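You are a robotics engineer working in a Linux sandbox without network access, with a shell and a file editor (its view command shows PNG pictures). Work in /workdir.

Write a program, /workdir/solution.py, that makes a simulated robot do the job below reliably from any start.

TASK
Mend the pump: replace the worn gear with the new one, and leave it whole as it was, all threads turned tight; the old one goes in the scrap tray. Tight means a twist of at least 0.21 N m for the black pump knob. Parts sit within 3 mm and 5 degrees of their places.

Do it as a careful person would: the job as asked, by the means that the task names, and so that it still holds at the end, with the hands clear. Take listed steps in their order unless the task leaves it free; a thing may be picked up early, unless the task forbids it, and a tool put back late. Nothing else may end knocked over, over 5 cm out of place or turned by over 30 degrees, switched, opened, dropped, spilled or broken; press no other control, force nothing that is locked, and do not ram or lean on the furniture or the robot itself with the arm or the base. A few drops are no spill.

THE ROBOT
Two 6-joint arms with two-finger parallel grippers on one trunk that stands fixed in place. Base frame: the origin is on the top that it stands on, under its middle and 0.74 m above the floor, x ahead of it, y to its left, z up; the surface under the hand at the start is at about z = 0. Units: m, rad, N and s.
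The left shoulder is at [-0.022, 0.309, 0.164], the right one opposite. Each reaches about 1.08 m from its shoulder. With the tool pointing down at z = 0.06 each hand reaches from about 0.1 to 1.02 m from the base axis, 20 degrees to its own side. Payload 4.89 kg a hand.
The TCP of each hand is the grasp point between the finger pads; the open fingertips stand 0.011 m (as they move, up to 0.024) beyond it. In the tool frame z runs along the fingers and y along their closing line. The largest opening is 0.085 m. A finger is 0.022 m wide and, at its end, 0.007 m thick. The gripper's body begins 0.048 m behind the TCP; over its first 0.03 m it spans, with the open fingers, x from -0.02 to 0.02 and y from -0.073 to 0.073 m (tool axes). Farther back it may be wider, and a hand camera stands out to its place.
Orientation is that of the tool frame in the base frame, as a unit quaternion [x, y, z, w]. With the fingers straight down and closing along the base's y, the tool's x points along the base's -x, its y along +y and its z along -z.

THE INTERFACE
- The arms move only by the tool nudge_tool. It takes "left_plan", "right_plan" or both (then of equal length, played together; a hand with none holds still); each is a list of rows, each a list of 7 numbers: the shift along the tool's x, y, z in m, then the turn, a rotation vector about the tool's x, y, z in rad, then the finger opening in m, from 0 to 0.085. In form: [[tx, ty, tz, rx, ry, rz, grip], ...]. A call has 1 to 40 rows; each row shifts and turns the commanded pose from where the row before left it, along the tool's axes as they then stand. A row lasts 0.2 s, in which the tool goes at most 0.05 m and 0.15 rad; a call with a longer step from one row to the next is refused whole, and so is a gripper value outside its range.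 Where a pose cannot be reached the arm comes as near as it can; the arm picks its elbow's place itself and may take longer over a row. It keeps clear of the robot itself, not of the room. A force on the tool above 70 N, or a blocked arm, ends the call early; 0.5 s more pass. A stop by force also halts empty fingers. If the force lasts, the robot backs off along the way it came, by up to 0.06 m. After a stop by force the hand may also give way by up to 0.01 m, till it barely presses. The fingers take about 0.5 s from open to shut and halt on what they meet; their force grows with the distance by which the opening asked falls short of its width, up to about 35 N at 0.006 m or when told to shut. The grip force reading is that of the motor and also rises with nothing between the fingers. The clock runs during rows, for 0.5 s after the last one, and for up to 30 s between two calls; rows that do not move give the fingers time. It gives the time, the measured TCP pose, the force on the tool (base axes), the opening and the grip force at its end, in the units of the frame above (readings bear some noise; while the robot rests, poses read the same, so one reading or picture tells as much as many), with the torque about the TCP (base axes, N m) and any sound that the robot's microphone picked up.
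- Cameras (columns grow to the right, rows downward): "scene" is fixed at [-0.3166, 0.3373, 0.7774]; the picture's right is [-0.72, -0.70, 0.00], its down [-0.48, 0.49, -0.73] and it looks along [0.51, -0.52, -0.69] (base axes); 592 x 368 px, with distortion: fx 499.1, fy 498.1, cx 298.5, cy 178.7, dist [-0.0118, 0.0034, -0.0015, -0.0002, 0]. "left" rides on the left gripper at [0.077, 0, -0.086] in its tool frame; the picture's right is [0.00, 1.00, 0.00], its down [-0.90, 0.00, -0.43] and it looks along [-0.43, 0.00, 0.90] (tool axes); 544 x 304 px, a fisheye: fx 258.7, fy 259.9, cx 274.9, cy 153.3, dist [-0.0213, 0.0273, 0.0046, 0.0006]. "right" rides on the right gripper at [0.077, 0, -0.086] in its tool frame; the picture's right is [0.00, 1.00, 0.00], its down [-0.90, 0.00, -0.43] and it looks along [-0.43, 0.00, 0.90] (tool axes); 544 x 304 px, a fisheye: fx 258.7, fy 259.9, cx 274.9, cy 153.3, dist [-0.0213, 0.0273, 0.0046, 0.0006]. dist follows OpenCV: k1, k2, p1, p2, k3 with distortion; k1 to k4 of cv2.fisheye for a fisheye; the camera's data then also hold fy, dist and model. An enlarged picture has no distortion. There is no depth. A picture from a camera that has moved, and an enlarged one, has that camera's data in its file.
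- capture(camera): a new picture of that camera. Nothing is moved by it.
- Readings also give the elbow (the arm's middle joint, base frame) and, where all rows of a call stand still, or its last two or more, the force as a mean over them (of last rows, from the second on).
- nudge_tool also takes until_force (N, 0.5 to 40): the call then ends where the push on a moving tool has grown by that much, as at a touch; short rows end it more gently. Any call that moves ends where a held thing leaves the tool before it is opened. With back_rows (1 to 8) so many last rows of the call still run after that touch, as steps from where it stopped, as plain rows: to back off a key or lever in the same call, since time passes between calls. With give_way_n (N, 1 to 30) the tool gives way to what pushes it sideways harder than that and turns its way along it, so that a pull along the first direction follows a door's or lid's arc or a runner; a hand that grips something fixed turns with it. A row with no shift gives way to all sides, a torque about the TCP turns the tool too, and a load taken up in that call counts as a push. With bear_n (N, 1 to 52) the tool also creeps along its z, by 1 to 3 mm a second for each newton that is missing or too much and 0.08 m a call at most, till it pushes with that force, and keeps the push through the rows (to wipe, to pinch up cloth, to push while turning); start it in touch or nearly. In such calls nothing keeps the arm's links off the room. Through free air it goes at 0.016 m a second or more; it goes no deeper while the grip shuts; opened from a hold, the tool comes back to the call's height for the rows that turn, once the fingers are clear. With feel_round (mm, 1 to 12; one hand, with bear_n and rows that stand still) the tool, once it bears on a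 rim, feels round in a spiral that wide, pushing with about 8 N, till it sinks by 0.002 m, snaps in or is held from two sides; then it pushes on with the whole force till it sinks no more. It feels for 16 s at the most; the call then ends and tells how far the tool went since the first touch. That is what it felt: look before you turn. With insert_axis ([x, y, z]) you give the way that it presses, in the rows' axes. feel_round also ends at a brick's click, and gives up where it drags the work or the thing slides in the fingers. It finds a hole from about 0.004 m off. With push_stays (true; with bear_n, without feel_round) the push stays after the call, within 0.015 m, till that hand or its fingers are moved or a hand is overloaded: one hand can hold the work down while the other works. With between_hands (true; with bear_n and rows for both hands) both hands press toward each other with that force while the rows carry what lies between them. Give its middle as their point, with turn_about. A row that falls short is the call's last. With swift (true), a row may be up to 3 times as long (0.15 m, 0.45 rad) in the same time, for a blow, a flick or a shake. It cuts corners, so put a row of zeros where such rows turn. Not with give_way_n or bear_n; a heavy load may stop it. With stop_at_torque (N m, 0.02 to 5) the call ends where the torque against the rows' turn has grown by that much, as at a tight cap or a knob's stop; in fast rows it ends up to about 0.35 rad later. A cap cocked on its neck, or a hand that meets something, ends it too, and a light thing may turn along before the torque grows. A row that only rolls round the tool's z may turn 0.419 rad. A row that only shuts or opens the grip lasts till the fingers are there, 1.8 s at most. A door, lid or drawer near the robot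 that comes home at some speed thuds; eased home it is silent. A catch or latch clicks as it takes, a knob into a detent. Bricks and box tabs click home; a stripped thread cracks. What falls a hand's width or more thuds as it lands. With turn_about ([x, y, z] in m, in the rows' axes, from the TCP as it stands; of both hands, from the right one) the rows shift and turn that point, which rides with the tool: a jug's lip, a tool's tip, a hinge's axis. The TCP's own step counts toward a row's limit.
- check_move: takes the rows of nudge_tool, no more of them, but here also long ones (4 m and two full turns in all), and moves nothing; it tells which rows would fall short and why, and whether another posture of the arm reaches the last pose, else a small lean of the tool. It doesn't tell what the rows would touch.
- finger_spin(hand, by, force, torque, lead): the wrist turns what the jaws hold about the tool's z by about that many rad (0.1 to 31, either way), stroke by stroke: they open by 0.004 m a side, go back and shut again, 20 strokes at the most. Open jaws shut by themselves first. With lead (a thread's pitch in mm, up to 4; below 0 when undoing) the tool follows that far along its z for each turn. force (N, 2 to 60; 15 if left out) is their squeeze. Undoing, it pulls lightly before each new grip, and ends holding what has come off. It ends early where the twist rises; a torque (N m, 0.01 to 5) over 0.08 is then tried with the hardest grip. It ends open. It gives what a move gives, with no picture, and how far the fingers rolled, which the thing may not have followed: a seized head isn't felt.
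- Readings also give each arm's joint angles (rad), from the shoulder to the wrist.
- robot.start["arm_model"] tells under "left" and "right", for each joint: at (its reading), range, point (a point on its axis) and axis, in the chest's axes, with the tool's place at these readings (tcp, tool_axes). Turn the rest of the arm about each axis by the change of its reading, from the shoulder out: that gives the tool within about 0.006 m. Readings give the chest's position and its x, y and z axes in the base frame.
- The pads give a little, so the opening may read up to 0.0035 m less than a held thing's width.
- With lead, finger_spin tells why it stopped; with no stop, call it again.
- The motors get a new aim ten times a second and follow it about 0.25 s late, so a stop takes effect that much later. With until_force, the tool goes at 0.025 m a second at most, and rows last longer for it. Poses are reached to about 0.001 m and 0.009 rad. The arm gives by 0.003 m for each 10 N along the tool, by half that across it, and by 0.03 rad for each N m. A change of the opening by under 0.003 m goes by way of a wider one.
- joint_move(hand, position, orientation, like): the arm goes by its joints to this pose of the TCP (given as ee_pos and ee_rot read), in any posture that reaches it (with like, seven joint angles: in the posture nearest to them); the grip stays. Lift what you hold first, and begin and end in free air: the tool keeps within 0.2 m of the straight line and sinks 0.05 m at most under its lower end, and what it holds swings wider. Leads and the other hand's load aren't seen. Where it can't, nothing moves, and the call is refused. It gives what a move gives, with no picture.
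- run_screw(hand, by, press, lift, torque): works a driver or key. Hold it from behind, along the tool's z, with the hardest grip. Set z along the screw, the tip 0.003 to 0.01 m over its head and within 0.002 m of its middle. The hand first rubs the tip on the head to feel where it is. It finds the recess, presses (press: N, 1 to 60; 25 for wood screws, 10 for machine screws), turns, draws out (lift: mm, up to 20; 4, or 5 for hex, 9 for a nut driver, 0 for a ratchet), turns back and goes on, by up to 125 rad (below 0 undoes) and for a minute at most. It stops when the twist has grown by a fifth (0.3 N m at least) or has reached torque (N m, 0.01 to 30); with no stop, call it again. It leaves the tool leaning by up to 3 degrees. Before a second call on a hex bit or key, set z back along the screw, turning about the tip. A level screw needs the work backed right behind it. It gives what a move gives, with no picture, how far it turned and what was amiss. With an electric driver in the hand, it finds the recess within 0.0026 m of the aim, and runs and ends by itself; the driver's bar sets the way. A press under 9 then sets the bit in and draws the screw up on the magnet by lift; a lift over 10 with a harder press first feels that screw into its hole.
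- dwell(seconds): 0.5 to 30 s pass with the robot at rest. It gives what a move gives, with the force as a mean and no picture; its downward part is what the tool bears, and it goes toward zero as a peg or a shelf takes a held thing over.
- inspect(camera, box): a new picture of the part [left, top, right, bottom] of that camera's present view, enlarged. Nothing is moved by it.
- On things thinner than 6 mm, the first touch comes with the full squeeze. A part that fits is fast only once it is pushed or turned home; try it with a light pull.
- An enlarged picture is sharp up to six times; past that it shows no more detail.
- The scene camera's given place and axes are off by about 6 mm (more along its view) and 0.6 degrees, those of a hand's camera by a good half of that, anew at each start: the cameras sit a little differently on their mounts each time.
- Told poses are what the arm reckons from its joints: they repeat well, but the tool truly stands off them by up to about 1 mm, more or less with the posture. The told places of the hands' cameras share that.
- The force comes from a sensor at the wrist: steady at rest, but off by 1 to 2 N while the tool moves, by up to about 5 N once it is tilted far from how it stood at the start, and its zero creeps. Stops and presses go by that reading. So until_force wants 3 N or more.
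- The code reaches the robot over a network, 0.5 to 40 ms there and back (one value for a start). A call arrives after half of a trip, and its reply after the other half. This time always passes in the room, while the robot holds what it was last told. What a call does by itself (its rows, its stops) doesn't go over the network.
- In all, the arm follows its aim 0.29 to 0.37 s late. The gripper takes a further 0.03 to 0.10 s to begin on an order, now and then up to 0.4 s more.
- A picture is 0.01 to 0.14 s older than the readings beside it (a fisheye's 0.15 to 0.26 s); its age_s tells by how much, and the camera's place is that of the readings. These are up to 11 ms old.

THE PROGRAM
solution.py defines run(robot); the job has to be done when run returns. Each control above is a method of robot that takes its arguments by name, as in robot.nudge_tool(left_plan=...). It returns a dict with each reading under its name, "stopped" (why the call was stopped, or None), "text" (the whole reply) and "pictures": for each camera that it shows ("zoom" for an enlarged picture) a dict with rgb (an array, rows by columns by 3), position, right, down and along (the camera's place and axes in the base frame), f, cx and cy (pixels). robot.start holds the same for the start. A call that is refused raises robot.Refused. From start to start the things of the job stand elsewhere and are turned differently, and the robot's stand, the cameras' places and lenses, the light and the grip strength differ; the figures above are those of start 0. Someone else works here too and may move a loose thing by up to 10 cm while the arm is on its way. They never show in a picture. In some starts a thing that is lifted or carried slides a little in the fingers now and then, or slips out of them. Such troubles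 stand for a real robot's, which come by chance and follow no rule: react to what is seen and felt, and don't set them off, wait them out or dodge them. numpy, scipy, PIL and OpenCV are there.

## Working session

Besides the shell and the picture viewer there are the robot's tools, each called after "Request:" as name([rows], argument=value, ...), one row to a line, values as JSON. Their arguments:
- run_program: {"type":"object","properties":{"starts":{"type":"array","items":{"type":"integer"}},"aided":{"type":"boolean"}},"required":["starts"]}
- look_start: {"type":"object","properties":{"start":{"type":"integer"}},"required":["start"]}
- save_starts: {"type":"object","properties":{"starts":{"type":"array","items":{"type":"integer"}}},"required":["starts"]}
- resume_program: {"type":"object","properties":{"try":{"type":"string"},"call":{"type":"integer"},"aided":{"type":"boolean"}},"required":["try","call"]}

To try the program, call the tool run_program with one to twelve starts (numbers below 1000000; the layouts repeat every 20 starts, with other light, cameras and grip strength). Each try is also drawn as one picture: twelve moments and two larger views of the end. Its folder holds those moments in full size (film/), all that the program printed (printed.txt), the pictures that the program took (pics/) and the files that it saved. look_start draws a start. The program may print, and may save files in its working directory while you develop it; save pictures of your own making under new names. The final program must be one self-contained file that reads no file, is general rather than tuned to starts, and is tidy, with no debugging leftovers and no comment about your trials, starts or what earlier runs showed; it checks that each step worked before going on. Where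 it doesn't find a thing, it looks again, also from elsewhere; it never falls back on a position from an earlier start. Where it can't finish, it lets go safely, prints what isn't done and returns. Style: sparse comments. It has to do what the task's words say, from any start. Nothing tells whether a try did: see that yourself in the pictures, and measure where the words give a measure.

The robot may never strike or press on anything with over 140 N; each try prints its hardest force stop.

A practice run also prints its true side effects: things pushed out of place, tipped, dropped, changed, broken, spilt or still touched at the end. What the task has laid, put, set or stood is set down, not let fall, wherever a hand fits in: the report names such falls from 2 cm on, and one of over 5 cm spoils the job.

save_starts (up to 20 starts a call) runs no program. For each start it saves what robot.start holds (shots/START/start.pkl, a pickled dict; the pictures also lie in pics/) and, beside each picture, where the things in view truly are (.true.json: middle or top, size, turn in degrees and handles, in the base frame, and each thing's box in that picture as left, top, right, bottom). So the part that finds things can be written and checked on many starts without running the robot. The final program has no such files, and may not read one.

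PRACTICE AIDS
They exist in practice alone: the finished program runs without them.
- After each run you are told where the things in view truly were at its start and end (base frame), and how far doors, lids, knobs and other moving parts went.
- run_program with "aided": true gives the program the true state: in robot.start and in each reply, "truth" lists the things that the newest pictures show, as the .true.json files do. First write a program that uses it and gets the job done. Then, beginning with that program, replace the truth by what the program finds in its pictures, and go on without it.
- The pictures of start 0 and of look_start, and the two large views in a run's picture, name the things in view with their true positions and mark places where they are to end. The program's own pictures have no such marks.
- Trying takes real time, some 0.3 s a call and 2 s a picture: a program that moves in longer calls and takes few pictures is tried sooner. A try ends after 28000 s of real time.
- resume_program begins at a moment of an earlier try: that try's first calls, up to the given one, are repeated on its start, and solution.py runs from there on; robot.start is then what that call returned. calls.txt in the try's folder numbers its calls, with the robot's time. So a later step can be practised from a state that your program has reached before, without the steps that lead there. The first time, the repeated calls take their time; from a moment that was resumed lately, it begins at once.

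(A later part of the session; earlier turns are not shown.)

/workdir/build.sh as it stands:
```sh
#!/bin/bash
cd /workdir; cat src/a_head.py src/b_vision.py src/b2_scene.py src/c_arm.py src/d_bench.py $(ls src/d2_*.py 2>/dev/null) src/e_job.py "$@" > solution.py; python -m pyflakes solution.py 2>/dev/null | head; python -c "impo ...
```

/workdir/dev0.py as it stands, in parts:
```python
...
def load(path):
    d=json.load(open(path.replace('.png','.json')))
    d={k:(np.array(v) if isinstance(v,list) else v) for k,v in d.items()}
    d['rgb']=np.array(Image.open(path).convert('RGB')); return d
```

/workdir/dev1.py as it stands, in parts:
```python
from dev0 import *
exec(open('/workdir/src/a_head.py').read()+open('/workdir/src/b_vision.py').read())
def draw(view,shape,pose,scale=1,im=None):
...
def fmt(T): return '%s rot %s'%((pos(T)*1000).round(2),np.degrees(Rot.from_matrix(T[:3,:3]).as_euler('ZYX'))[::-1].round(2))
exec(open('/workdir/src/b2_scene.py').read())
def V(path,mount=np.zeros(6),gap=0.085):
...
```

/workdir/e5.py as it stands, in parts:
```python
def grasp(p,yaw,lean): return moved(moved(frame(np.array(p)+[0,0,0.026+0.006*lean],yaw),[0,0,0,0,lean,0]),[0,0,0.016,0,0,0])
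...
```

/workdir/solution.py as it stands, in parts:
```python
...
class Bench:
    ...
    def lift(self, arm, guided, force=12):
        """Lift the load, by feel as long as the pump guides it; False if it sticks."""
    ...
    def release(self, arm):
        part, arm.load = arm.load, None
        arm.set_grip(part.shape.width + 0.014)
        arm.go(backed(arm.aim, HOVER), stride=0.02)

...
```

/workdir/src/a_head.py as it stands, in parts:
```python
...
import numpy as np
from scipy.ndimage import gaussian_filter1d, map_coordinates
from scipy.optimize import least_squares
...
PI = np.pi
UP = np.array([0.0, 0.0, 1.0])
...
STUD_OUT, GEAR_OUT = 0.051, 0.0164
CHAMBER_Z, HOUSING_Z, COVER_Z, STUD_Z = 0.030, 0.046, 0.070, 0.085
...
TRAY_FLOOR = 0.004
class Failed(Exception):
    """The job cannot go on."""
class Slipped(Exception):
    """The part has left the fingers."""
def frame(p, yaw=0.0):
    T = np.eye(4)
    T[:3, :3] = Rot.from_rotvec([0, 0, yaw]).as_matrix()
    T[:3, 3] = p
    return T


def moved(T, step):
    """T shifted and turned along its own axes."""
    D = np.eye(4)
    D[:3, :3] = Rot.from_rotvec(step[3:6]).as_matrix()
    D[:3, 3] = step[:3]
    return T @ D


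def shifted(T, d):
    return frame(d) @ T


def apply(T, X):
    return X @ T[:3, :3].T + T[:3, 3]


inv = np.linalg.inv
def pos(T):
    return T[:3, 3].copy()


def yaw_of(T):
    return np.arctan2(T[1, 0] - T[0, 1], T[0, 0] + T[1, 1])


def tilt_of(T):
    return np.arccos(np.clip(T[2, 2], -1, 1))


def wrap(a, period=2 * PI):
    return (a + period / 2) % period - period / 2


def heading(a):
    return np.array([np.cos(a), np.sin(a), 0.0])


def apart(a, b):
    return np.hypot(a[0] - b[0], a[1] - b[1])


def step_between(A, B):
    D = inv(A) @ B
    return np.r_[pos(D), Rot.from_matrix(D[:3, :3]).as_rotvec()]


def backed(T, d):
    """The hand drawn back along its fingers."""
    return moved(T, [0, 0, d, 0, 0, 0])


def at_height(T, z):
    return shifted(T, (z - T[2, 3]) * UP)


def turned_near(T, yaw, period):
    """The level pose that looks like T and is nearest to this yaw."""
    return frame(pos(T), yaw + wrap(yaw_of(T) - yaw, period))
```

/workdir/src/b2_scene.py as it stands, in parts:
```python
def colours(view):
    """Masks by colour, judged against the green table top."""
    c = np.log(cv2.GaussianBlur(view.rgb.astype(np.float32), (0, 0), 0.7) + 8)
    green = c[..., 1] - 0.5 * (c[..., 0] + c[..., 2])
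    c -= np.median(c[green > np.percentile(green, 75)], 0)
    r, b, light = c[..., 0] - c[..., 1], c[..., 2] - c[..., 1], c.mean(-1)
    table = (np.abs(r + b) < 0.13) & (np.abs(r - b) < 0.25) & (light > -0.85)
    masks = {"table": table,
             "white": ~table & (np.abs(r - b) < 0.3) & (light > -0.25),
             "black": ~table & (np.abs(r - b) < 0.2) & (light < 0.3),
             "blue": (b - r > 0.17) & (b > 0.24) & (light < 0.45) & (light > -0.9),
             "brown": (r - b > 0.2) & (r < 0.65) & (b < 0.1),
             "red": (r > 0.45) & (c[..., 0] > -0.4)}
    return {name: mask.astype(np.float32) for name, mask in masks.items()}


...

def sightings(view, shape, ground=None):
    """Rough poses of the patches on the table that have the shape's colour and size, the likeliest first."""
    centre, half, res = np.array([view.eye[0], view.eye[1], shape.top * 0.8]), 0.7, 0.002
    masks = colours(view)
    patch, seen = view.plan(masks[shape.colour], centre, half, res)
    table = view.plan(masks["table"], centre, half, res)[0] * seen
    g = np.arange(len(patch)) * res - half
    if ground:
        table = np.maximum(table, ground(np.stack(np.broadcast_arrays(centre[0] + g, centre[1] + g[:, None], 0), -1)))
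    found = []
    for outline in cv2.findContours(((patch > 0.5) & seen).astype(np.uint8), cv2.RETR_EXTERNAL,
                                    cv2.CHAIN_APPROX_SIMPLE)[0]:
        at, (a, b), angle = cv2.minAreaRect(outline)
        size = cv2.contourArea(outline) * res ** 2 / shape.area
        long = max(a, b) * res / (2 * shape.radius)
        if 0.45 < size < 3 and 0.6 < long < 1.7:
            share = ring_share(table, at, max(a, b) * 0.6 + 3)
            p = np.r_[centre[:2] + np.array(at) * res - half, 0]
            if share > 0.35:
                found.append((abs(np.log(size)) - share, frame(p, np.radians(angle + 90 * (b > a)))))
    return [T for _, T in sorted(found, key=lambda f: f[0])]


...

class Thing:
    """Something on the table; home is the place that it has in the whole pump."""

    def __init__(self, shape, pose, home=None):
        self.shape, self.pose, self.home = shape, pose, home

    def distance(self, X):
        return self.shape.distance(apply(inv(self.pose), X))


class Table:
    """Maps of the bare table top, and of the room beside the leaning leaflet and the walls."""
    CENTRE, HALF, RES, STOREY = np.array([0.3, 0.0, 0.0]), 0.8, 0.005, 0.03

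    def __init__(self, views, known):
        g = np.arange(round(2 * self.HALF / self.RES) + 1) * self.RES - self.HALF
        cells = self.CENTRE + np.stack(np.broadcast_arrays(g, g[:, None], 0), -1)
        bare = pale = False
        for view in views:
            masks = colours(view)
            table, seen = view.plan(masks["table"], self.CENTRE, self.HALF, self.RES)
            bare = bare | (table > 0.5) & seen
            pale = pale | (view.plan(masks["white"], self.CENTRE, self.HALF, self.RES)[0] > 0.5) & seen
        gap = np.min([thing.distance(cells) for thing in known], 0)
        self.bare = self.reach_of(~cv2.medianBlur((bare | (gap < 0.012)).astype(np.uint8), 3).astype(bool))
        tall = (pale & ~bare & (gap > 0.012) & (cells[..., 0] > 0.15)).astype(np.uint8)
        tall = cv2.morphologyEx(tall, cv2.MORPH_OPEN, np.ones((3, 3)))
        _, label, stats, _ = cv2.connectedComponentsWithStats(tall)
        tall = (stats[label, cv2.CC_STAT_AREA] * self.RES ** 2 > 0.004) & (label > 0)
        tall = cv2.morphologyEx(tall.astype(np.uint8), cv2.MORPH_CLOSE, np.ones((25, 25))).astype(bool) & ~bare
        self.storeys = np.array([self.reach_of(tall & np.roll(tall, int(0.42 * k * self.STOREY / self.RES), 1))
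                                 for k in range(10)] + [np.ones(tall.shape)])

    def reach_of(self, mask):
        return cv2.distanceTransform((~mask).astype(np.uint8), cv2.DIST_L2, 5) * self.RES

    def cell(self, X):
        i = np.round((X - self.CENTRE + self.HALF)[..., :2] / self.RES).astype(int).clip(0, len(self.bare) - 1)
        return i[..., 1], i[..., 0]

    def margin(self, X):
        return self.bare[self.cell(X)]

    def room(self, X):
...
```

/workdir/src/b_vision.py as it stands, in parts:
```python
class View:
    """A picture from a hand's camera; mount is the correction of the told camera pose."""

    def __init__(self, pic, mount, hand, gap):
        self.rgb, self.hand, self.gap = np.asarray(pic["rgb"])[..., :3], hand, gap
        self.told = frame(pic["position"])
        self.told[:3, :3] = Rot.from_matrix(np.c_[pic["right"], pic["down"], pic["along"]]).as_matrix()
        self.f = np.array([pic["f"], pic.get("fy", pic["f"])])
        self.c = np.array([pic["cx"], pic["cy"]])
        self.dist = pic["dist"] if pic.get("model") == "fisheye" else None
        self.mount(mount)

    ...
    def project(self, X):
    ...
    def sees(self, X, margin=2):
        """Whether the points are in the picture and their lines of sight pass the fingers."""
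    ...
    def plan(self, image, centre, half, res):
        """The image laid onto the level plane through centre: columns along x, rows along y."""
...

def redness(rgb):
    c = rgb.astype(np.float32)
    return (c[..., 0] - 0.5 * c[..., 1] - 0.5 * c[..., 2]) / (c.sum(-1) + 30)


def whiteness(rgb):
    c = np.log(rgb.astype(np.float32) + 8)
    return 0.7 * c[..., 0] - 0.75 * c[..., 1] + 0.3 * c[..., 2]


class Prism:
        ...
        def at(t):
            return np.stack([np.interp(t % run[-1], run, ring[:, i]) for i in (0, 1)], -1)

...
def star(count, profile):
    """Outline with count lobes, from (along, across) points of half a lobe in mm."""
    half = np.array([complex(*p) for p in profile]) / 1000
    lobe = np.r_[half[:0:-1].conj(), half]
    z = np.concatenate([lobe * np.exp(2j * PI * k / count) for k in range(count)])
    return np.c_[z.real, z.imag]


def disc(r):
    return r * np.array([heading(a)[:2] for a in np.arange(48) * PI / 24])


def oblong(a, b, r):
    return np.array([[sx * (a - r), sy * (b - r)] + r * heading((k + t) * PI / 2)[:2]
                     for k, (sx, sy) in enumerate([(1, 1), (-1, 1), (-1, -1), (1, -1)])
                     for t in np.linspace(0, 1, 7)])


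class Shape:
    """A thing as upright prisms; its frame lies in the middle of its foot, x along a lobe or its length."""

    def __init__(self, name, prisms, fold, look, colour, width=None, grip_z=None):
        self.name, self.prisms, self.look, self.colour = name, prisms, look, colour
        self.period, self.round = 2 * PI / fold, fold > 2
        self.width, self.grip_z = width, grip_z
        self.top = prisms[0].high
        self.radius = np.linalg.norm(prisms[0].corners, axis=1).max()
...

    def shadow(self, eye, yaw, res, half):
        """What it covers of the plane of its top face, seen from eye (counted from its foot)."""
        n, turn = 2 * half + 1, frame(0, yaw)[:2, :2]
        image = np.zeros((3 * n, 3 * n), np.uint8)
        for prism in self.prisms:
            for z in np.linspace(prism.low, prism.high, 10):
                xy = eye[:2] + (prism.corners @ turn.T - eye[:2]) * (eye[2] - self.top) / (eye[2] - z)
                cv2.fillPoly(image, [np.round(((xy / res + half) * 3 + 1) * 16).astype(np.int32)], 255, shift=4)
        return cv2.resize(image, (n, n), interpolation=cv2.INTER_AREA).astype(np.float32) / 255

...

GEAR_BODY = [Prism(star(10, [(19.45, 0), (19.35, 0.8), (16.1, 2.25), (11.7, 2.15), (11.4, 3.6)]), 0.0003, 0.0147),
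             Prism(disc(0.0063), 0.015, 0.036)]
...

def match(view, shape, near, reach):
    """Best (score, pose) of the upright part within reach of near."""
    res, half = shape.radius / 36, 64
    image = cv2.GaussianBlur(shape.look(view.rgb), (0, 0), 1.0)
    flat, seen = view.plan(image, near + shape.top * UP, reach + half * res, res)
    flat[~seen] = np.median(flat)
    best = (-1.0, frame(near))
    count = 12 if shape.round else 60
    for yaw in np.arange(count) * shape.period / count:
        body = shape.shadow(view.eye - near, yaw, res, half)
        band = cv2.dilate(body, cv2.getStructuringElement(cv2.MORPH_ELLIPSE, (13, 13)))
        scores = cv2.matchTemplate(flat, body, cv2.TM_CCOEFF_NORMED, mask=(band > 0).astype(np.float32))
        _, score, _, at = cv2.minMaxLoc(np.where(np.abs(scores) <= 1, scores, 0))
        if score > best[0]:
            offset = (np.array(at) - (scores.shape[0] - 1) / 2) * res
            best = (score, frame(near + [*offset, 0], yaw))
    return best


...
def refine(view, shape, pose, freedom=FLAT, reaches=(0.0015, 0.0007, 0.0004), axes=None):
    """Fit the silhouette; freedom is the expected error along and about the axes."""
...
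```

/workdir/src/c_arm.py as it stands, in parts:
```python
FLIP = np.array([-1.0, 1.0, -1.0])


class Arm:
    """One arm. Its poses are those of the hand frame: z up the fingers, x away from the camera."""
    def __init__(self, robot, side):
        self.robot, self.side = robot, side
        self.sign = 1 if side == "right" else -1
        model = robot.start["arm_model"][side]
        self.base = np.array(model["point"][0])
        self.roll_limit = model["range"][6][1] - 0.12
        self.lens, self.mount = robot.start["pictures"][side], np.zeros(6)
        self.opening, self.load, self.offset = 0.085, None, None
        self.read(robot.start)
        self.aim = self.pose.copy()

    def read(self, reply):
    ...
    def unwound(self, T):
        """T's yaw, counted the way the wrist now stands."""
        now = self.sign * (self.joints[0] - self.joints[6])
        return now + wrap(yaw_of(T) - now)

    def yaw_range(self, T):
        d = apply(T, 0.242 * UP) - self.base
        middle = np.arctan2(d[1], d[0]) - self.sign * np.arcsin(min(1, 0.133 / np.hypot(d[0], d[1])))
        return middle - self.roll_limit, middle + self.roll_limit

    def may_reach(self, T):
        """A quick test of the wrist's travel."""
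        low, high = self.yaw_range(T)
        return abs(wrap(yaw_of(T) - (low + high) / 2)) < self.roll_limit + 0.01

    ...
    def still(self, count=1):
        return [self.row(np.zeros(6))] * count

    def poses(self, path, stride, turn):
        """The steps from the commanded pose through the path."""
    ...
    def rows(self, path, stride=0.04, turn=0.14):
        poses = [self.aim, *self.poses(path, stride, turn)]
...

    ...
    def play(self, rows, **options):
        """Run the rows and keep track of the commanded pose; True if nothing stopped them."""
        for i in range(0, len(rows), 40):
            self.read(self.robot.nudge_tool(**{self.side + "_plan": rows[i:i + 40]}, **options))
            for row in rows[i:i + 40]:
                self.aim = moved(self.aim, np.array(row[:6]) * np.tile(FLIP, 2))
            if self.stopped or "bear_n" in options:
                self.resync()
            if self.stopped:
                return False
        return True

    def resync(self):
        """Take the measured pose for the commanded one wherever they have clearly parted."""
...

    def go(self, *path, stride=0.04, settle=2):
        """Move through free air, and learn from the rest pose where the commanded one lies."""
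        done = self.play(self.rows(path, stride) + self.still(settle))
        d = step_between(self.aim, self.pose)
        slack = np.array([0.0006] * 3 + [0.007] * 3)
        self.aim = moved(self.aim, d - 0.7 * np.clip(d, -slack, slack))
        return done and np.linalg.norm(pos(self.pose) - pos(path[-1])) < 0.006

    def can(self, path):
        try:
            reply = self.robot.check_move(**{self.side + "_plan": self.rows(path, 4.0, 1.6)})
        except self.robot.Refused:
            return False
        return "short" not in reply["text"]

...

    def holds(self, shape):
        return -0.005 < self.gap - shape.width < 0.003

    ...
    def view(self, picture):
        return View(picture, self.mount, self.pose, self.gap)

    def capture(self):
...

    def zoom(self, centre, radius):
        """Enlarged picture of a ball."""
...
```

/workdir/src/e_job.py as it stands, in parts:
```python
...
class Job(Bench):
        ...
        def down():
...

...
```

```bash
cd /workdir && mkdir -p old && cp -r src old/src_v1 && python - <<'E'
import re
a=open('src/a_head.py').read()
a=a.replace('''def apply(T, X):''','''def pitched(T, angle):
    return moved(T, [0, 0, 0, 0, angle, 0])


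def apply(T, X):''')
a=a.replace('''def heading(a):''','''def unit(v):
    return v / (np.linalg.norm(v) + 1e-12)


def heading(a):''')
a=a.replace("from scipy.ndimage import gaussian_filter1d, map_coordinates","from scipy.ndimage import gaussian_filter1d, map_coordinates, maximum_filter1d")
open('src/a_head.py','w').write(a)

b=open('src/b_vision.py').read()
b=b.replace('''    def __init__(self, pic, mount, hand, gap):
        self.rgb, self.hand, self.gap = np.asarray(pic["rgb"])[..., :3], hand, gap
''','''    def __init__(self, pic, mount, hand, gap, tint):
        self.rgb, self.hand, self.gap = np.asarray(pic["rgb"])[..., :3], hand, gap
        self.tint = tint
''')
b=b.replace('''    """A picture from a hand's camera; mount is the correction of the told camera pose."""''','''    """A picture from a hand's camera; mount corrects the told camera pose, tint is the table's colour."""''')
i=b.index('def redness'); j=b.index('def whiteness')
b=b[:i]+b[j:]
i=b.index('class Shape:'); j=b.index('    def shadow')
b=b[:i]+'''class Block:
    """An upright box with rounded corners, half a long and half b wide."""

    def __init__(self, a, b, r, low, high, x=0.0, y=0.0):
        size = np.array([a, b, (high - low) / 2])
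        self.middle, self.core, self.r = np.array([x, y, (low + high) / 2]), size - [r, r, 0], r
        ring = oblong(a, b, r)
        self.hull = self.middle + np.vstack([np.c_[ring, np.full(len(ring), z)] for z in (-size[2], size[2])])
        grid = np.stack(np.meshgrid(*(np.linspace(-s, s, int(s / 0.005) + 2) for s in size)), -1).reshape(-1, 3)
        self.points = np.vstack([self.hull[::2], (self.middle + grid)[self.distance(self.middle + grid) < 1e-6]])

    def distance(self, X):
        d = np.maximum(np.abs(X - self.middle) - self.core, 0)
        return np.hypot(np.maximum(np.hypot(d[..., 0], d[..., 1]) - self.r, 0), d[..., 2])


def rod(r, low, high, x=0.0):
    return Block(r, r, r, low, high, x)


class Shape:
    """The bulk of a thing as blocks; its frame lies in the middle of its foot, x along a lobe or its length."""

    def __init__(self, name, colour, blocks):
        self.name, self.colour, self.blocks = name, colour, blocks
        self.points = np.vstack([block.points for block in blocks])
        self.middle, self.top = blocks[0].middle, self.points[:, 2].max()
        self.radius = np.linalg.norm(blocks[0].hull[:, :2], axis=1).max()
        self.area = cv2.contourArea(cv2.convexHull(blocks[0].hull[:, :2].astype(np.float32)))

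    def distance(self, X):
        return np.min([block.distance(X) for block in self.blocks], 0)


class Part(Shape):
    """A shape that is handled: its exact outline, the handles where it is pinched, the tilts that it rests at."""

    def __init__(self, name, colour, look, blocks, prisms, fold, handles, tilts):
        super().__init__(name, colour, blocks)
        self.look, self.prisms, self.handles, self.tilts = look, prisms, handles, tilts
        self.period, self.round = 2 * PI / fold, fold > 2
        self.top, self.width = prisms[0].high, handles[0][1]

    def on_ground(self, T):
        """T moved so that the part's middle is over the origin and its lowest point at zero."""
        return shifted(T, -np.r_[apply(T, self.middle)[:2], apply(T, self.points)[:, 2].min()])

    def disorder(self, T):
        """How far from upright; the cover's long side counts as the farthest."""
        return round(tilt_of(T) + (0 if self.round else 3 * abs(T[2, 1])), 3)

    def rests(self, handle):
        """The poses on the ground that turning it about the handle's closing line leads to, the best first."""
        turns = [pitched(np.eye(4), way * tilt) @ inv(handle) for tilt in self.tilts for way in (1, -1)]
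        return sorted(map(self.on_ground, turns[1:]), key=self.disorder)

'''+b[j:]
i=b.index('GEAR_BODY = '); j=b.index('def match(')
b=b[:i]+'''GEAR = ([rod(0.0195, 0, 0.015), rod(0.00625, 0.015, 0.036)],
        [Prism(star(10, [(19.45, 0), (19.35, 0.8), (16.1, 2.25), (11.7, 2.15), (11.4, 3.6)]), 0.0003, 0.0147),
         Prism(disc(0.0063), 0.015, 0.036)],
        10, [(frame(0.028 * UP), 0.0125), (frame(0.0075 * UP), 0.039)], (0, 0.3, 0.55, PI / 2, 2.13))
NEW_GEAR = Part("new gear", "blue", blueness, *GEAR)
WORN_GEAR = Part("worn gear", "brown", brownness, *GEAR)
KNOB = Part("knob", "black", blackness, [rod(0.016, 0.0075, 0.023), rod(0.009, 0, 0.0075)],
            [Prism(star(6, [(16.0, 0), (15.4, 2.5), (13.0, 4.4), (11.4, 6.5)]), 0.0075, 0.0225),
             Prism(disc(0.009), 0.0, 0.0075)],
            6, [(frame(0.015 * UP), 0.032)], (0, 0.15, 0.82, PI / 2, PI))
COVER = Part("cover", "white", whiteness, [Block(0.066, 0.028, 0.005, 0, 0.024)],
             [Prism(oblong(0.066, 0.028, 0.005), 0.0, 0.024, 0.0015)],
             2, [(moved(frame([x, 0, 0.011]), [0, 0, 0, roll, 0, 0]), width) for x in (0, -0.035, 0.035)
                 for roll, width in ((0, 0.056), (PI / 2, 0.024))], (0, 0.15, PI / 2, PI))
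TRAY = Shape("scrap tray", "red", [Block(0.065, 0.05, 0.008, 0, TRAY_FLOOR)]
             + [Block(0.065, 0.002, 0.001, 0, 0.028, y=y) for y in (-0.048, 0.048)]
             + [Block(0.002, 0.05, 0.001, 0, 0.028, x=x) for x in (-0.063, 0.063)])
PUMP = Shape("pump", "white", [Block(0.081, 0.061, 0.002, 0, 0.008), Block(0.067, 0.029, 0.002, 0, HOUSING_Z),
                               Block(0.01, 0.048, 0.002, 0, 0.04)]
             + [rod(0.003, 0, STUD_Z, x) for x in (-STUD_OUT, STUD_OUT)])
DRIVE_GEAR = Shape("drive gear", "grey", GEAR[0])


'''+b[j:]
b=b.replace("for t in np.linspace(0, 1, 7)])","for t in np.linspace(0, 1, 6)])")
open('src/b_vision.py','w').write(b)

c=open('src/b2_scene.py').read()
i=c.index('def colours'); j=c.index('    table = (np.abs(r + b)')
c='''def log_colour(rgb):
    return np.log(cv2.GaussianBlur(rgb.astype(np.float32), (0, 0), 0.7) + 8)


def table_tint(rgb):
    c = log_colour(rgb)
    green = c[..., 1] - 0.5 * (c[..., 0] + c[..., 2])
    return np.median(c[green > np.percentile(green, 75)], 0)


def colours(view):
    """Masks by colour, judged against the green table top."""
    c = log_colour(view.rgb) - view.tint
    r, b, light = c[..., 0] - c[..., 1], c[..., 2] - c[..., 1], c.mean(-1)
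'''+c[j:]
c=c.replace('''"black": ~table & (np.abs(r - b) < 0.2) & (light < 0.3),''','''"black": ~table & (np.abs(r - b) < 0.25) & (light < -0.55),''')
c=c.replace("def sightings(view, shape, ground=None):","def sightings(view, shape):")
i=c.index("    g = np.arange(len(patch))"); j=c.index("    found = []",i)
c=c[:i]+c[j:]
c=c.replace("if 0.45 < size < 3 and","if 0.3 < size < 3 and")
i=c.index('class Thing:'); j=c.index('class Table:')
c=c[:i]+'''class Thing:
    """Something on the table; home is the place that it has in the whole pump."""

    def __init__(self, shape, pose, home=None):
        self.shape, self.pose, self.home = shape, pose, home

    def distance(self, X):
        return self.shape.distance(apply(inv(self.pose), X))

    def middle(self):
        return apply(self.pose, self.shape.middle)

    def points(self):
        return apply(self.pose, self.shape.points)

    def upright(self):
        return tilt_of(self.pose) < 0.01


class Skyline:
    """How high the things stand over each spot of the table, each of them grown sideways by spread."""
    RES, HALF = 0.002, 450

    def __init__(self, things, spread):
        self.top = np.zeros((2 * self.HALF + 1,) * 2, np.float32)
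        hulls = [apply(thing.pose, block.hull) for thing in things for block in thing.shape.blocks]
        for X in sorted(hulls, key=lambda X: X[:, 2].max()):
            cv2.fillConvexPoly(self.top, cv2.convexHull(self.cell(X)), X[:, 2].max())
        size = 2 * round(spread / self.RES) + 1
        self.top = cv2.dilate(self.top, cv2.getStructuringElement(cv2.MORPH_ELLIPSE, (size, size)))

    def cell(self, X):
        return np.round(X[..., :2] / self.RES + self.HALF).clip(0, 2 * self.HALF).astype(np.int32)

    def gap(self, X):
        """How far the lowest of the points is above it."""
        i = self.cell(X)
        return (X[..., 2] - self.top[i[..., 1], i[..., 0]]).min()


'''+c[j:]
c=c.replace('''        self.bare = self.reach_of(~cv2.medianBlur((bare | (gap < 0.012)).astype(np.uint8), 3).astype(bool))
''','''        top = cv2.medianBlur((bare | (gap < 0.012)).astype(np.uint8), 3).astype(bool)
        self.bare = self.reach_of(~top) - self.reach_of(top)
''')
c=c.replace('''    def margin(self, X):
''','''    def margin(self, X):
        """How far inside the bare top; negative outside."""
''')
c=c.rstrip()+'''


def outline_mask(view, shape, pose, scale=1.0):
    mask = np.zeros(np.round(np.array(view.rgb.shape[:2]) * scale).astype(int), np.uint8)
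    for block in shape.blocks:
        uv = (view.project(apply(pose, block.hull)) + 0.5) * scale - 0.5
        cv2.fillConvexPoly(mask, cv2.convexHull((uv.clip(-5000, 5000) * 16).astype(np.int32)), 1, shift=4)
    return mask


def likeness(view, shape, others):
    """How much each pixel looks like the part, from -1 to 1; 0 on other things of its colour."""
    like = 2 * colours(view)[shape.colour] - 1
    for thing in others:
        if thing.shape.colour == shape.colour:
            like[(outline_mask(view, thing.shape, thing.pose) > 0) & (like > 0)] = 0
    return like


def spots(views, shape, others, table):
    """Points in space where the views agree on a patch of the part's colour and size, with their strength."""
    half, res, levels = 0.7, 0.004, np.arange(0.012, 0.1, 0.012)
    images = [np.maximum(likeness(view, shape, others), 0) for view in views]
    size, layers = 0.5 * np.sqrt(shape.area / PI) / res, []
    for z in levels:
        flat, seen = np.array([view.plan(image, table.CENTRE + z * UP, half, res)
                               for view, image in zip(views, images)]).swapaxes(0, 1)
        share = (flat * seen).sum(0) / np.maximum(seen.sum(0), 1.5)
        layers.append(cv2.GaussianBlur(share, (0, 0), size) - cv2.GaussianBlur(share, (0, 0), 3 * size) - 0.5 * z)
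    strength = np.max(layers, 0)
    i, j = np.nonzero((strength == cv2.dilate(strength, np.ones((int(4 * size),) * 2))) & (strength > 0.15))
    X = table.CENTRE + np.c_[j * res - half, i * res - half, levels[np.argmax(layers, 0)[i, j]]]
    keep = (table.margin(X) > -0.03) & (table.room(X * [1, 1, 0]) > 0)
    return list(zip(X[keep], strength[i, j][keep]))


class Patch:
    """A coarse picture of the likeness round a spot, blank where the fingers hide it."""

    def __init__(self, view, shape, spot, others):
        depth = (spot - view.eye) @ view.pose[:3, 2]
        self.view, self.shape, self.scale = view, shape, depth / view.f[0] / (np.sqrt(shape.area) / 40)
        size = outline_mask(view, shape, frame(spot), self.scale).shape[::-1]
        like = cv2.resize(likeness(view, shape, others), size, interpolation=cv2.INTER_AREA)
        if shape.round:
            like = cv2.morphologyEx(like, cv2.MORPH_CLOSE, cv2.getStructuringElement(cv2.MORPH_ELLIPSE, (11, 11)))
        uv = (np.dstack(np.meshgrid(*map(np.arange, size))) + 0.5) / self.scale - 0.5
        rays = np.dstack([(uv - view.c) / view.f, np.ones(like.shape)]) @ view.pose[:3, :3].T
        self.like = like * view.sees(view.eye + depth * rays)

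    def cover(self, pose):
        return self.like[outline_mask(self.view, self.shape, pose, self.scale) > 0].sum() / 1600

    def contrast(self, pose):
        """How much more like the part its inside is than a band round it, from -1 to 1."""
        mask = outline_mask(self.view, self.shape, pose, self.scale)
        band = cv2.dilate(mask, np.ones((11, 11))) > mask
        return (self.like[mask > 0].sum() / max(mask.sum(), 400) - self.like[band].sum() / max(band.sum(), 1)) / 2


def fit_freely(views, shape, spot, others):
    """The pose, in any attitude, in which the part best covers its colour in the views, and how well it does."""
    patches, skyline = [Patch(view, shape, spot, others) for view in views], Skyline(others, 0)
    random = np.random.default_rng(0)

    def pose_of(T):
        return T @ frame(-shape.middle)

    def score(T):
        afloat = abs(skyline.gap(apply(pose_of(T), shape.points)))
        return np.mean([patch.cover(pose_of(T)) for patch in patches]) - 10 * min(afloat, 0.005)

    def climb(best, T, step, count):
        for _ in range(count):
            d = random.normal(size=6) * step * random.uniform(0.2, 1) * (random.random(6) < 0.6)
            trial = moved(T, d * ([0.4 * shape.radius] * 3 + [0.5] * 3))
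            best, T = max((best, T), (score(trial), trial), key=lambda pair: pair[0])
        return best, T

    pool = [(-9.0, pitched(frame(spot, yaw), tilt)) for tilt in np.linspace(0, PI, 5) for yaw in np.arange(10) * PI / 5]
    for step, count, keep in ((1, 50, 24), (0.5, 100, 10), (0.2, 200, 4), (0.08, 200, 1)):
        pool = sorted((climb(*pair, step, count) for pair in pool), key=lambda pair: -pair[0])[:keep]
    pose = pose_of(pool[0][1])
    return np.median([patch.contrast(pose) for patch in patches]), pose


'''
open('src/b2_scene.py','w').write(c)

d=open('src/c_arm.py').read()
d=d.replace('''        self.opening, self.load, self.offset = 0.085, None, None
''','''        self.opening, self.tint = 0.085, None
        self.load = self.offset = self.grip = None
''')
d=d.replace('''    def yaw_range(self, T):
        d = apply(T, 0.242 * UP) - self.base
        middle = np.arctan2(d[1], d[0]) - self.sign * np.arcsin(min(1, 0.133 / np.hypot(d[0], d[1])))
        return middle - self.roll_limit, middle + self.roll_limit
''','''    def bearing(self, T):
        """The direction in which the arm points with its hand at T."""
        d = apply(T, WRIST) - self.base
        return np.arctan2(d[1], d[0]) - self.sign * np.arcsin(min(1, 0.133 / np.hypot(d[0], d[1])))

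    def yaw_range(self, T):
        return self.bearing(T) + self.roll_limit * np.array([-1, 1])

    def links(self, T):
        """The centres of balls of radius LINK that hold the wrist and the end of the forearm."""
        back = -heading(self.bearing(T))
        across = np.cross(UP, back)
        wrist = apply(T, WRIST)
        joint = wrist + 0.1 * unit(np.cross(across, T[:3, 2]))
        forearm = joint - 0.13 * self.sign * across
        return np.array([apply(T, 0.65 * WRIST), wrist, apply(T, 1.1 * WRIST), joint, (joint + forearm) / 2, forearm,
                         forearm + 0.1 * back + 0.03 * UP])
''')
d=d.replace('''        low, high = self.yaw_range(T)
        return abs(wrap(yaw_of(T) - (low + high) / 2)) < self.roll_limit + 0.01''','''        return abs(wrap(yaw_of(T) - self.bearing(T))) < self.roll_limit + 0.01''')
d=d.replace("FLIP = np.array([-1.0, 1.0, -1.0])","FLIP = np.array([-1.0, 1.0, -1.0])\nWRIST, LINK = 0.242 * UP, 0.055")
d=d.replace('''            if self.stopped or "bear_n" in options:
                self.resync()
            if self.stopped:
                return False
        return True
''','''            stopped = self.stopped
            if stopped or "bear_n" in options:
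                self.resync()
            if self.load and not self.holds(self.grip.width):
                self.lose_load()
            if stopped:
                return False
        return True

    def lose_load(self):
        part, self.load = self.load, None
        self.go(self.pose)
        if self.holds(self.grip.width):
            self.load = part
            return
        part.pose = self.pose @ self.offset
        raise Slipped(part)
''')
i=d.index('    def go('); j=d.index('    def can(')
d=d[:i]+'''    def go(self, *path, stride=0.04, settle=2):
        """Move through free air, and learn from the rest pose where the commanded one lies."""
        slack = np.array([0.0006] * 3 + [0.007] * 3)
        for way in (path, path[-1:]):
            done = self.play(self.rows(way, stride) + self.still(settle))
            d = step_between(self.aim, self.pose)
            self.aim = moved(self.aim, d - 0.7 * np.clip(d, -slack, slack))
            miss = np.linalg.norm(pos(self.pose) - pos(path[-1]))
            if not done or not 0.0015 < miss < 0.02:
                break
        return done and miss < 0.006

'''+d[j:]
d=d.replace('''    def holds(self, shape):
        return -0.005 < self.gap - shape.width < 0.003''','''    def holds(self, width):
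        return -0.005 < self.gap - width < 0.003''')
d=d.replace('''        return View(picture, self.mount, self.pose, self.gap)
''','''        if self.tint is None:
            self.tint = table_tint(np.asarray(picture["rgb"])[..., :3])
        return View(picture, self.mount, self.pose, self.gap, self.tint)
''')
open('src/c_arm.py','w').write(d)
E
cat > src/d_bench.py <<'E'
LEANS = (0.0, 0.3, -0.25, 0.5, -0.45, 0.7, -0.6, 0.9, 1.1)
AIMS = [(x, back) for back in (0.014, 0.018) for x in (0.0, -0.005, 0.005)] + [(-0.005, 0.022), (0.005, 0.022)]
SLID = np.array([1e-6, 0.0005, 0.006, 1e-6, 1e-6, 0.05])
ASKEW = np.array([0.003, 0.001, 0.004, 0.01, 0.06, 0.05])


@lru_cache(maxsize=None)
def hand_points(opening):
    """Points on the fingers, the palm and the camera."""
    w, tip = opening / 2, 1.8 * opening ** 2 - 0.0245
    side = np.array([(0.011, w, 0.014), (0.011, w, tip), (0.011, w + 0.008, tip), (0.011, w + 0.012, tip + 0.024),
                     (0.014, w + 0.025, 0.02), (0.02, w + 0.035, 0.035), (0.02, 0.073, 0.048), (0.02, 0, 0.048)])
    side = np.vstack([np.linspace(a, b, int(np.linalg.norm(b - a) / 0.008) + 2)[:-1] for a, b in zip(side, side[1:])])
    return np.vstack([side * [a, b, 1] for a in (-1, -0.33, 0.33, 1) for b in (-1, 1)]
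                     + [[(x, y, z) for y in (-0.04, 0, 0.04)]
                        for x, z in ((-0.105, 0.07), (-0.08, 0.07), (-0.05, 0.07), (0.04, 0.075), (0.042, 0.11))])


def hover(T):
    return backed(shifted(T, 0.04 * UP), 0.022)


class Grip:
    """A way to pinch a part: the part's pose in the hand, and the rests that it can then be put down in."""

    def __init__(self, offset, handle, width, rests):
        self.offset, self.handle, self.width = offset, handle, width
        self.opening = width + (0.014 if width > 0.05 else 0.02)
        hands = [rest @ inv(offset) for rest in rests]
        self.rests = [rest for rest, T in zip(rests, hands)
                      if tilt_of(T) < 1.15 and apply(T, hand_points(width))[:, 2].min() > 0.0015]

    def on(self, pose):
        return pose @ inv(self.offset)


class Bench:
    """The two arms among the things on the table: reaching, finding, taking and setting down."""

    def __init__(self, robot):
        self.arms = [Arm(robot, side) for side in ("right", "left")]
        self.main, self.helper = self.arms
        self.table, self.things, self.located = None, [], None

    def others(self, part):
        return [thing for thing in self.things if thing is not part]

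    def room(self, arm, T):
        """How far the hand and the wrist would be from the leaflet and the walls."""
        if self.table is None:
            return 1.0 if T[2, 3] > 0.3 else 0.0
        return min(self.table.room(apply(T, hand_points(arm.opening))).min(),
                   self.table.room(arm.links(T) - LINK * UP).min() - LINK + 0.005)

    def clearance(self, arm, T, opening, part):
        """How far the open hand and the wrist would be from everything but the part."""
        X, links = apply(T, hand_points(opening)), arm.links(T)
        return min([self.room(arm, T) - 0.01, links[:, 2].min() - LINK - 0.01]
                   + [min(thing.distance(X).min(), thing.distance(links).min() - LINK) for thing in self.others(part)])

    def arc(self, arm, stations, floor, skyline):
        """The lowest path by way of the stations that takes the hand and its load over the things."""
        line = [arm.aim, *arm.poses(stations, 0.005, 0.04)]
        X = hand_points(arm.opening or arm.grip.width)
        if arm.load:
            X = np.vstack([X, apply(arm.offset, arm.load.shape.points)])
        margin, ball = 0.012 if arm.load else 0.025, np.c_[disc(0.04)[::8], np.full(6, -LINK)]
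        gaps = [min(skyline.gap(apply(T, X)), skyline.gap(arm.links(T)[:, None] + ball)) for T in line]
        z = maximum_filter1d([max(T[2, 3] + max(margin - gap, 0), floor) for T, gap in zip(line, gaps)], 3)
        z = np.minimum(np.maximum.accumulate(z), np.maximum.accumulate(z[::-1])[::-1])
        run = np.arange(len(line)) * 0.005
        z = (z - 3 * np.abs(run[:, None] - run)).max(1)
        corners = cv2.approxPolyDP(np.c_[run, z].astype(np.float32), 0.002, False)[:, 0, 0] / 0.005
        turns = [len(list(arm.poses(stations[:k], 0.005, 0.04))) for k in range(1, len(stations))]
        path = [at_height(line[i], z[i]) for i in sorted({*np.round(corners).astype(int), *turns})]
        if min(self.room(arm, at_height(T, h)) for T, h in zip(line[4::4], z[4::4]) or [(line[-1], z[-1])]) < 0.012:
            return None
        return path + [stations[-1]]

    def route(self, arm, goal, *then):
        """A clear path to the goal that the arm can go, and can go on from; or None."""
        wrist = apply((goal, *then)[-1], WRIST)
        if not arm.may_reach(goal) or min(apart(wrist, one.base) for one in self.arms) < 0.19:
            return None
        if min(self.room(arm, T) for T in (goal, *then)) < 0.012:
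            return None
        skyline, refusals = Skyline(self.others(arm.load), 0.008 if arm.load else 0.016), 0
        for floor in (0.0, 0.155) if arm.load else (0.085, 0.36):
            via = frame([0.27, -0.1 * arm.sign, min(arm.aim[2, 3], goal[2, 3])], arm.sign)
            for detour in range(refusals, 2):
                path = self.arc(arm, [via] * detour + [goal], floor, skyline)
                if path and arm.can(path + list(then)):
                    return path
                refusals = detour + 1 if path else refusals
        return None

    def reach(self, arm, goal, *then):
        """Go to the goal if the arm can, and can go on from there."""
        self.make_way(arm)
        path = self.route(arm, goal, *then)
        if path and not arm.go(*path, stride=0.02 if arm.load else 0.045):
            raise Failed(f"the {arm.side} arm was stopped on its way")
        return path is not None

    def travel(self, arm, goal, *then):
        if not self.reach(arm, goal, *then):
            raise Failed(f"the {arm.side} arm has no clear way")

    def make_way(self, arm):
        other = self.helper if arm is self.main else self.main
        rest = frame([0.33, -0.3 * other.sign, 0.6])
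        if apart(pos(other.aim), pos(rest)) > 0.02 or other.aim[2, 3] < 0.58:
            other.go(at_height(other.aim, max(0.36, other.aim[2, 3])), frame([0.33, -0.24 * other.sign, 0.42]), rest,
                     stride=0.049)

    def overviews(self, order=(0, 1, 0, 1)):
        """Pictures of the whole table, by the main arm (0) and the helper (1), each from a new lookout."""
        lookouts = [iter([(0.24, 0.28), (0.03, 0.45), (-0.15, 0.4)]) for _ in self.arms]
        for k in order:
            arm, (y, lean) = (self.main, self.helper)[k], next(lookouts[k])
            arm.opening = 0.085
            if self.reach(arm, pitched(frame([0.33, -y * arm.sign, 0.42]), lean)):
                yield arm.capture()

    def look(self, arm, part, reach=0.02):
        """Find the upright part close to where it is thought to be."""
        shape = part.shape
        view = arm.zoom(apply(part.pose, shape.top * UP), shape.radius + reach)
        score, pose = match(view, shape, pos(part.pose), reach)
        support, pose = refine(view, shape, pose)
        if score < 0.6 or support < 0.5:
            return False
        part.pose = turned_near(pose, yaw_of(part.pose), shape.period)
        return True

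    def views_round(self, spot, part):
        """Slanting close views of a spot from several sides."""
        arm, skyline = self.main, Skyline(self.others(part), 0)
        arm.opening = 0.085
        yaws = arm.bearing(frame(spot)) + np.linspace(-2.5, 2.5, 5)
        if arm.unwound(arm.aim) > yaws[2]:
            yaws = yaws[::-1]
        views = []
        for back, up, turn in ((0.11, 0.15, 0), (0.06, 0.2, 0.6), (0.2, 0.3, 0)):
            yaws = yaws[::-1] if views else yaws
            for yaw in yaws[:5 if len(views) < 3 else 0] + turn:
                T = frame(spot + up * UP - back * heading(yaw), yaw)
                sight = np.linspace(spot, apply(T, np.array([-0.077, 0, 0.086])), 40)[4:]
                if len(views) < 4 and skyline.gap(sight) > 0 and self.reach(arm, T):
                    views.append(arm.zoom(spot, 1.6 * part.shape.radius + 0.025))
        return views

    def likely_spots(self, part):
        """Where to look closely for a lost part, the likeliest first."""
        last, views, tried = part.middle(), [], []
        for view in self.overviews((0, 0, 0, 1, 1)):
            views.append(view)
            found = spots(views, part.shape, self.others(part), self.table) if len(views) > 1 else []
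            for spot, strength in sorted(found, key=lambda f: apart(f[0], last) - f[1])[:len(views) - 1]:
                if strength - apart(spot, last) > 0.4 - 0.15 * len(views) and all(apart(spot, p) > 0.03 for p in tried):
                    tried.append(spot)
                    yield spot

    def locate(self, part):
        """Find the part anywhere, however it lies."""
        shape, others, yaw = part.shape, self.others(part), yaw_of(part.pose)
        for spot in self.likely_spots(part):
            views = self.views_round(spot, part)
            contrast, pose = fit_freely(views, shape, spot, others) if len(views) > 1 else (0, None)
            if contrast > 0.5:
                break
        else:
            raise Failed(f"the {shape.name} was not found")
        for tilt in (0, PI):
            if tilt_of(pitched(pose, tilt)) < 0.004 / shape.radius:
                level = pitched(frame(0, yaw_of(pitched(pose, tilt))), tilt)
                pose = shifted(level, apply(pose, shape.middle) - apply(level, shape.middle))
        part.pose, self.located = pose, part
        gap = Skyline(others, 0).gap(part.points())
        if abs(gap) < 0.004:
            part.pose = shifted(pose, -gap * UP)
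        if part.upright():
            part.pose = turned_near(part.pose, yaw, shape.period)
            d = None if part.home is None else pos(part.pose) - pos(part.home)
            if d is not None and np.hypot(d[0], d[1]) < 0.004 and -0.005 < d[2] < 0.011:
                part.pose = part.home

    def handles(self, part):
        """The part's handles, turned every way that the fingers could close on them."""
        axis = part.pose[:3, 2] + 1e-3 * self.main.aim[:3, 0]
        level = np.cross(UP, axis) @ part.pose[:3, :3]
        spins = np.arctan2(-level[0], level[1]) + np.arange(12) * PI / 6 if part.shape.round else (0, PI)
        for rank, (handle, width) in enumerate(part.shape.handles):
            for spin in spins:
                turned = frame(pos(handle), spin) @ shifted(handle, -pos(handle))
                if abs((part.pose @ turned)[2, 1]) < 0.7:
                    yield turned, width, 0.15 * rank

    def grips(self, part, ways):
        """The (arm, grip) that leave room for the hand: first those that lead nearest to upright, and the handiest."""
        shape, options = part.shape, []
        for handle, width, cost in self.handles(part):
            pivot, rests = part.pose @ handle, shape.rests(handle)
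            y = pivot[:3, 1].copy()
            x = unit(np.cross(y, UP))
            pivot[:3, :3] = np.c_[x, y, np.cross(x, y)]
            for lean in {lean for _, leans in ways for lean in leans}:
                found = []
                for k, (out, back) in enumerate(AIMS):
                    T = moved(pitched(pivot, lean), [out, 0, back, 0, 0, 0])
                    X = apply(T, hand_points(width))
                    if X[:, 2].min() < 0.0015 or part.distance(apply(T, hand_points(width + 0.01))).min() < 0.002:
                        continue
                    grip = Grip(inv(T) @ part.pose, handle, width, rests)
                    if grip.rests and min(thing.distance(X).min() for thing in self.others(part)) > 0.0005:
                        effort = tilt_of(T) + 0.5 * tilt_of(grip.on(grip.rests[0])) + 0.05 * k
                        found.append((shape.disorder(grip.rests[0]), cost + effort + abs(y[2]), T, grip))
                for disorder, effort, T, grip in sorted(found, key=lambda f: f[:2])[:1]:
                    for arm in (arm for arm, leans in ways if lean in leans):
                        gap = self.clearance(arm, T, grip.opening, part)
                        turn = abs(wrap(yaw_of(T) - yaw_of(arm.aim if shape.round else part.pose)))
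                        cramped = max(0, 0.25 - apart(apply(T, WRIST), arm.base))
                        if gap > 0.0005:
                            options.append((2 * disorder + effort + 0.1 * turn + 20 * max(0, 0.012 - gap) + 15 * cramped
                                            + (arm is self.helper), arm, grip))
        return [option[1:] for option in sorted(options, key=lambda option: option[0])]

    def hover_over(self, part, ways):
        for arm, grip in self.grips(part, ways)[:120]:
            arm.opening = grip.opening
            if self.reach(arm, hover(grip.on(part.pose)), grip.on(part.pose)):
                return arm, grip
        return None, None

    def pick(self, part, ways=None):
        """Pick the part up in the best of the ways (arm, leans); returns the arm and whether it was seen exactly."""
        ways, force = ways or [(arm, LEANS) for arm in self.arms], 12
        for _ in range(7):
            if not part.upright() and self.located is not part:
                self.locate(part)
            before, (arm, grip) = part.pose, self.hover_over(part, ways)
            exact = arm and (part.pose is part.home or part.upright() and self.look(arm, part))
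            if exact and part.pose is not before:
                if part.shape.round:
                    before = frame(pos(before), yaw_of(before))
                    grip.turn(before, part.pose)
                if apart(pos(before), pos(part.pose)) > 0.012 or tilt_of(inv(grip.on(before)) @ grip.on(part.pose)) > 1:
                    continue
            trusted, self.located = exact or self.located is part, None
            if arm and trusted and self.grasp(arm, part, grip):
                if self.lift(arm, force):
                    return arm, exact
                self.release(arm)
                force = min(force + 12, 36)
            else:
                self.locate(part)
        raise Failed(f"the {part.shape.name} could not be picked up")
E
```

```text
(no output)
```

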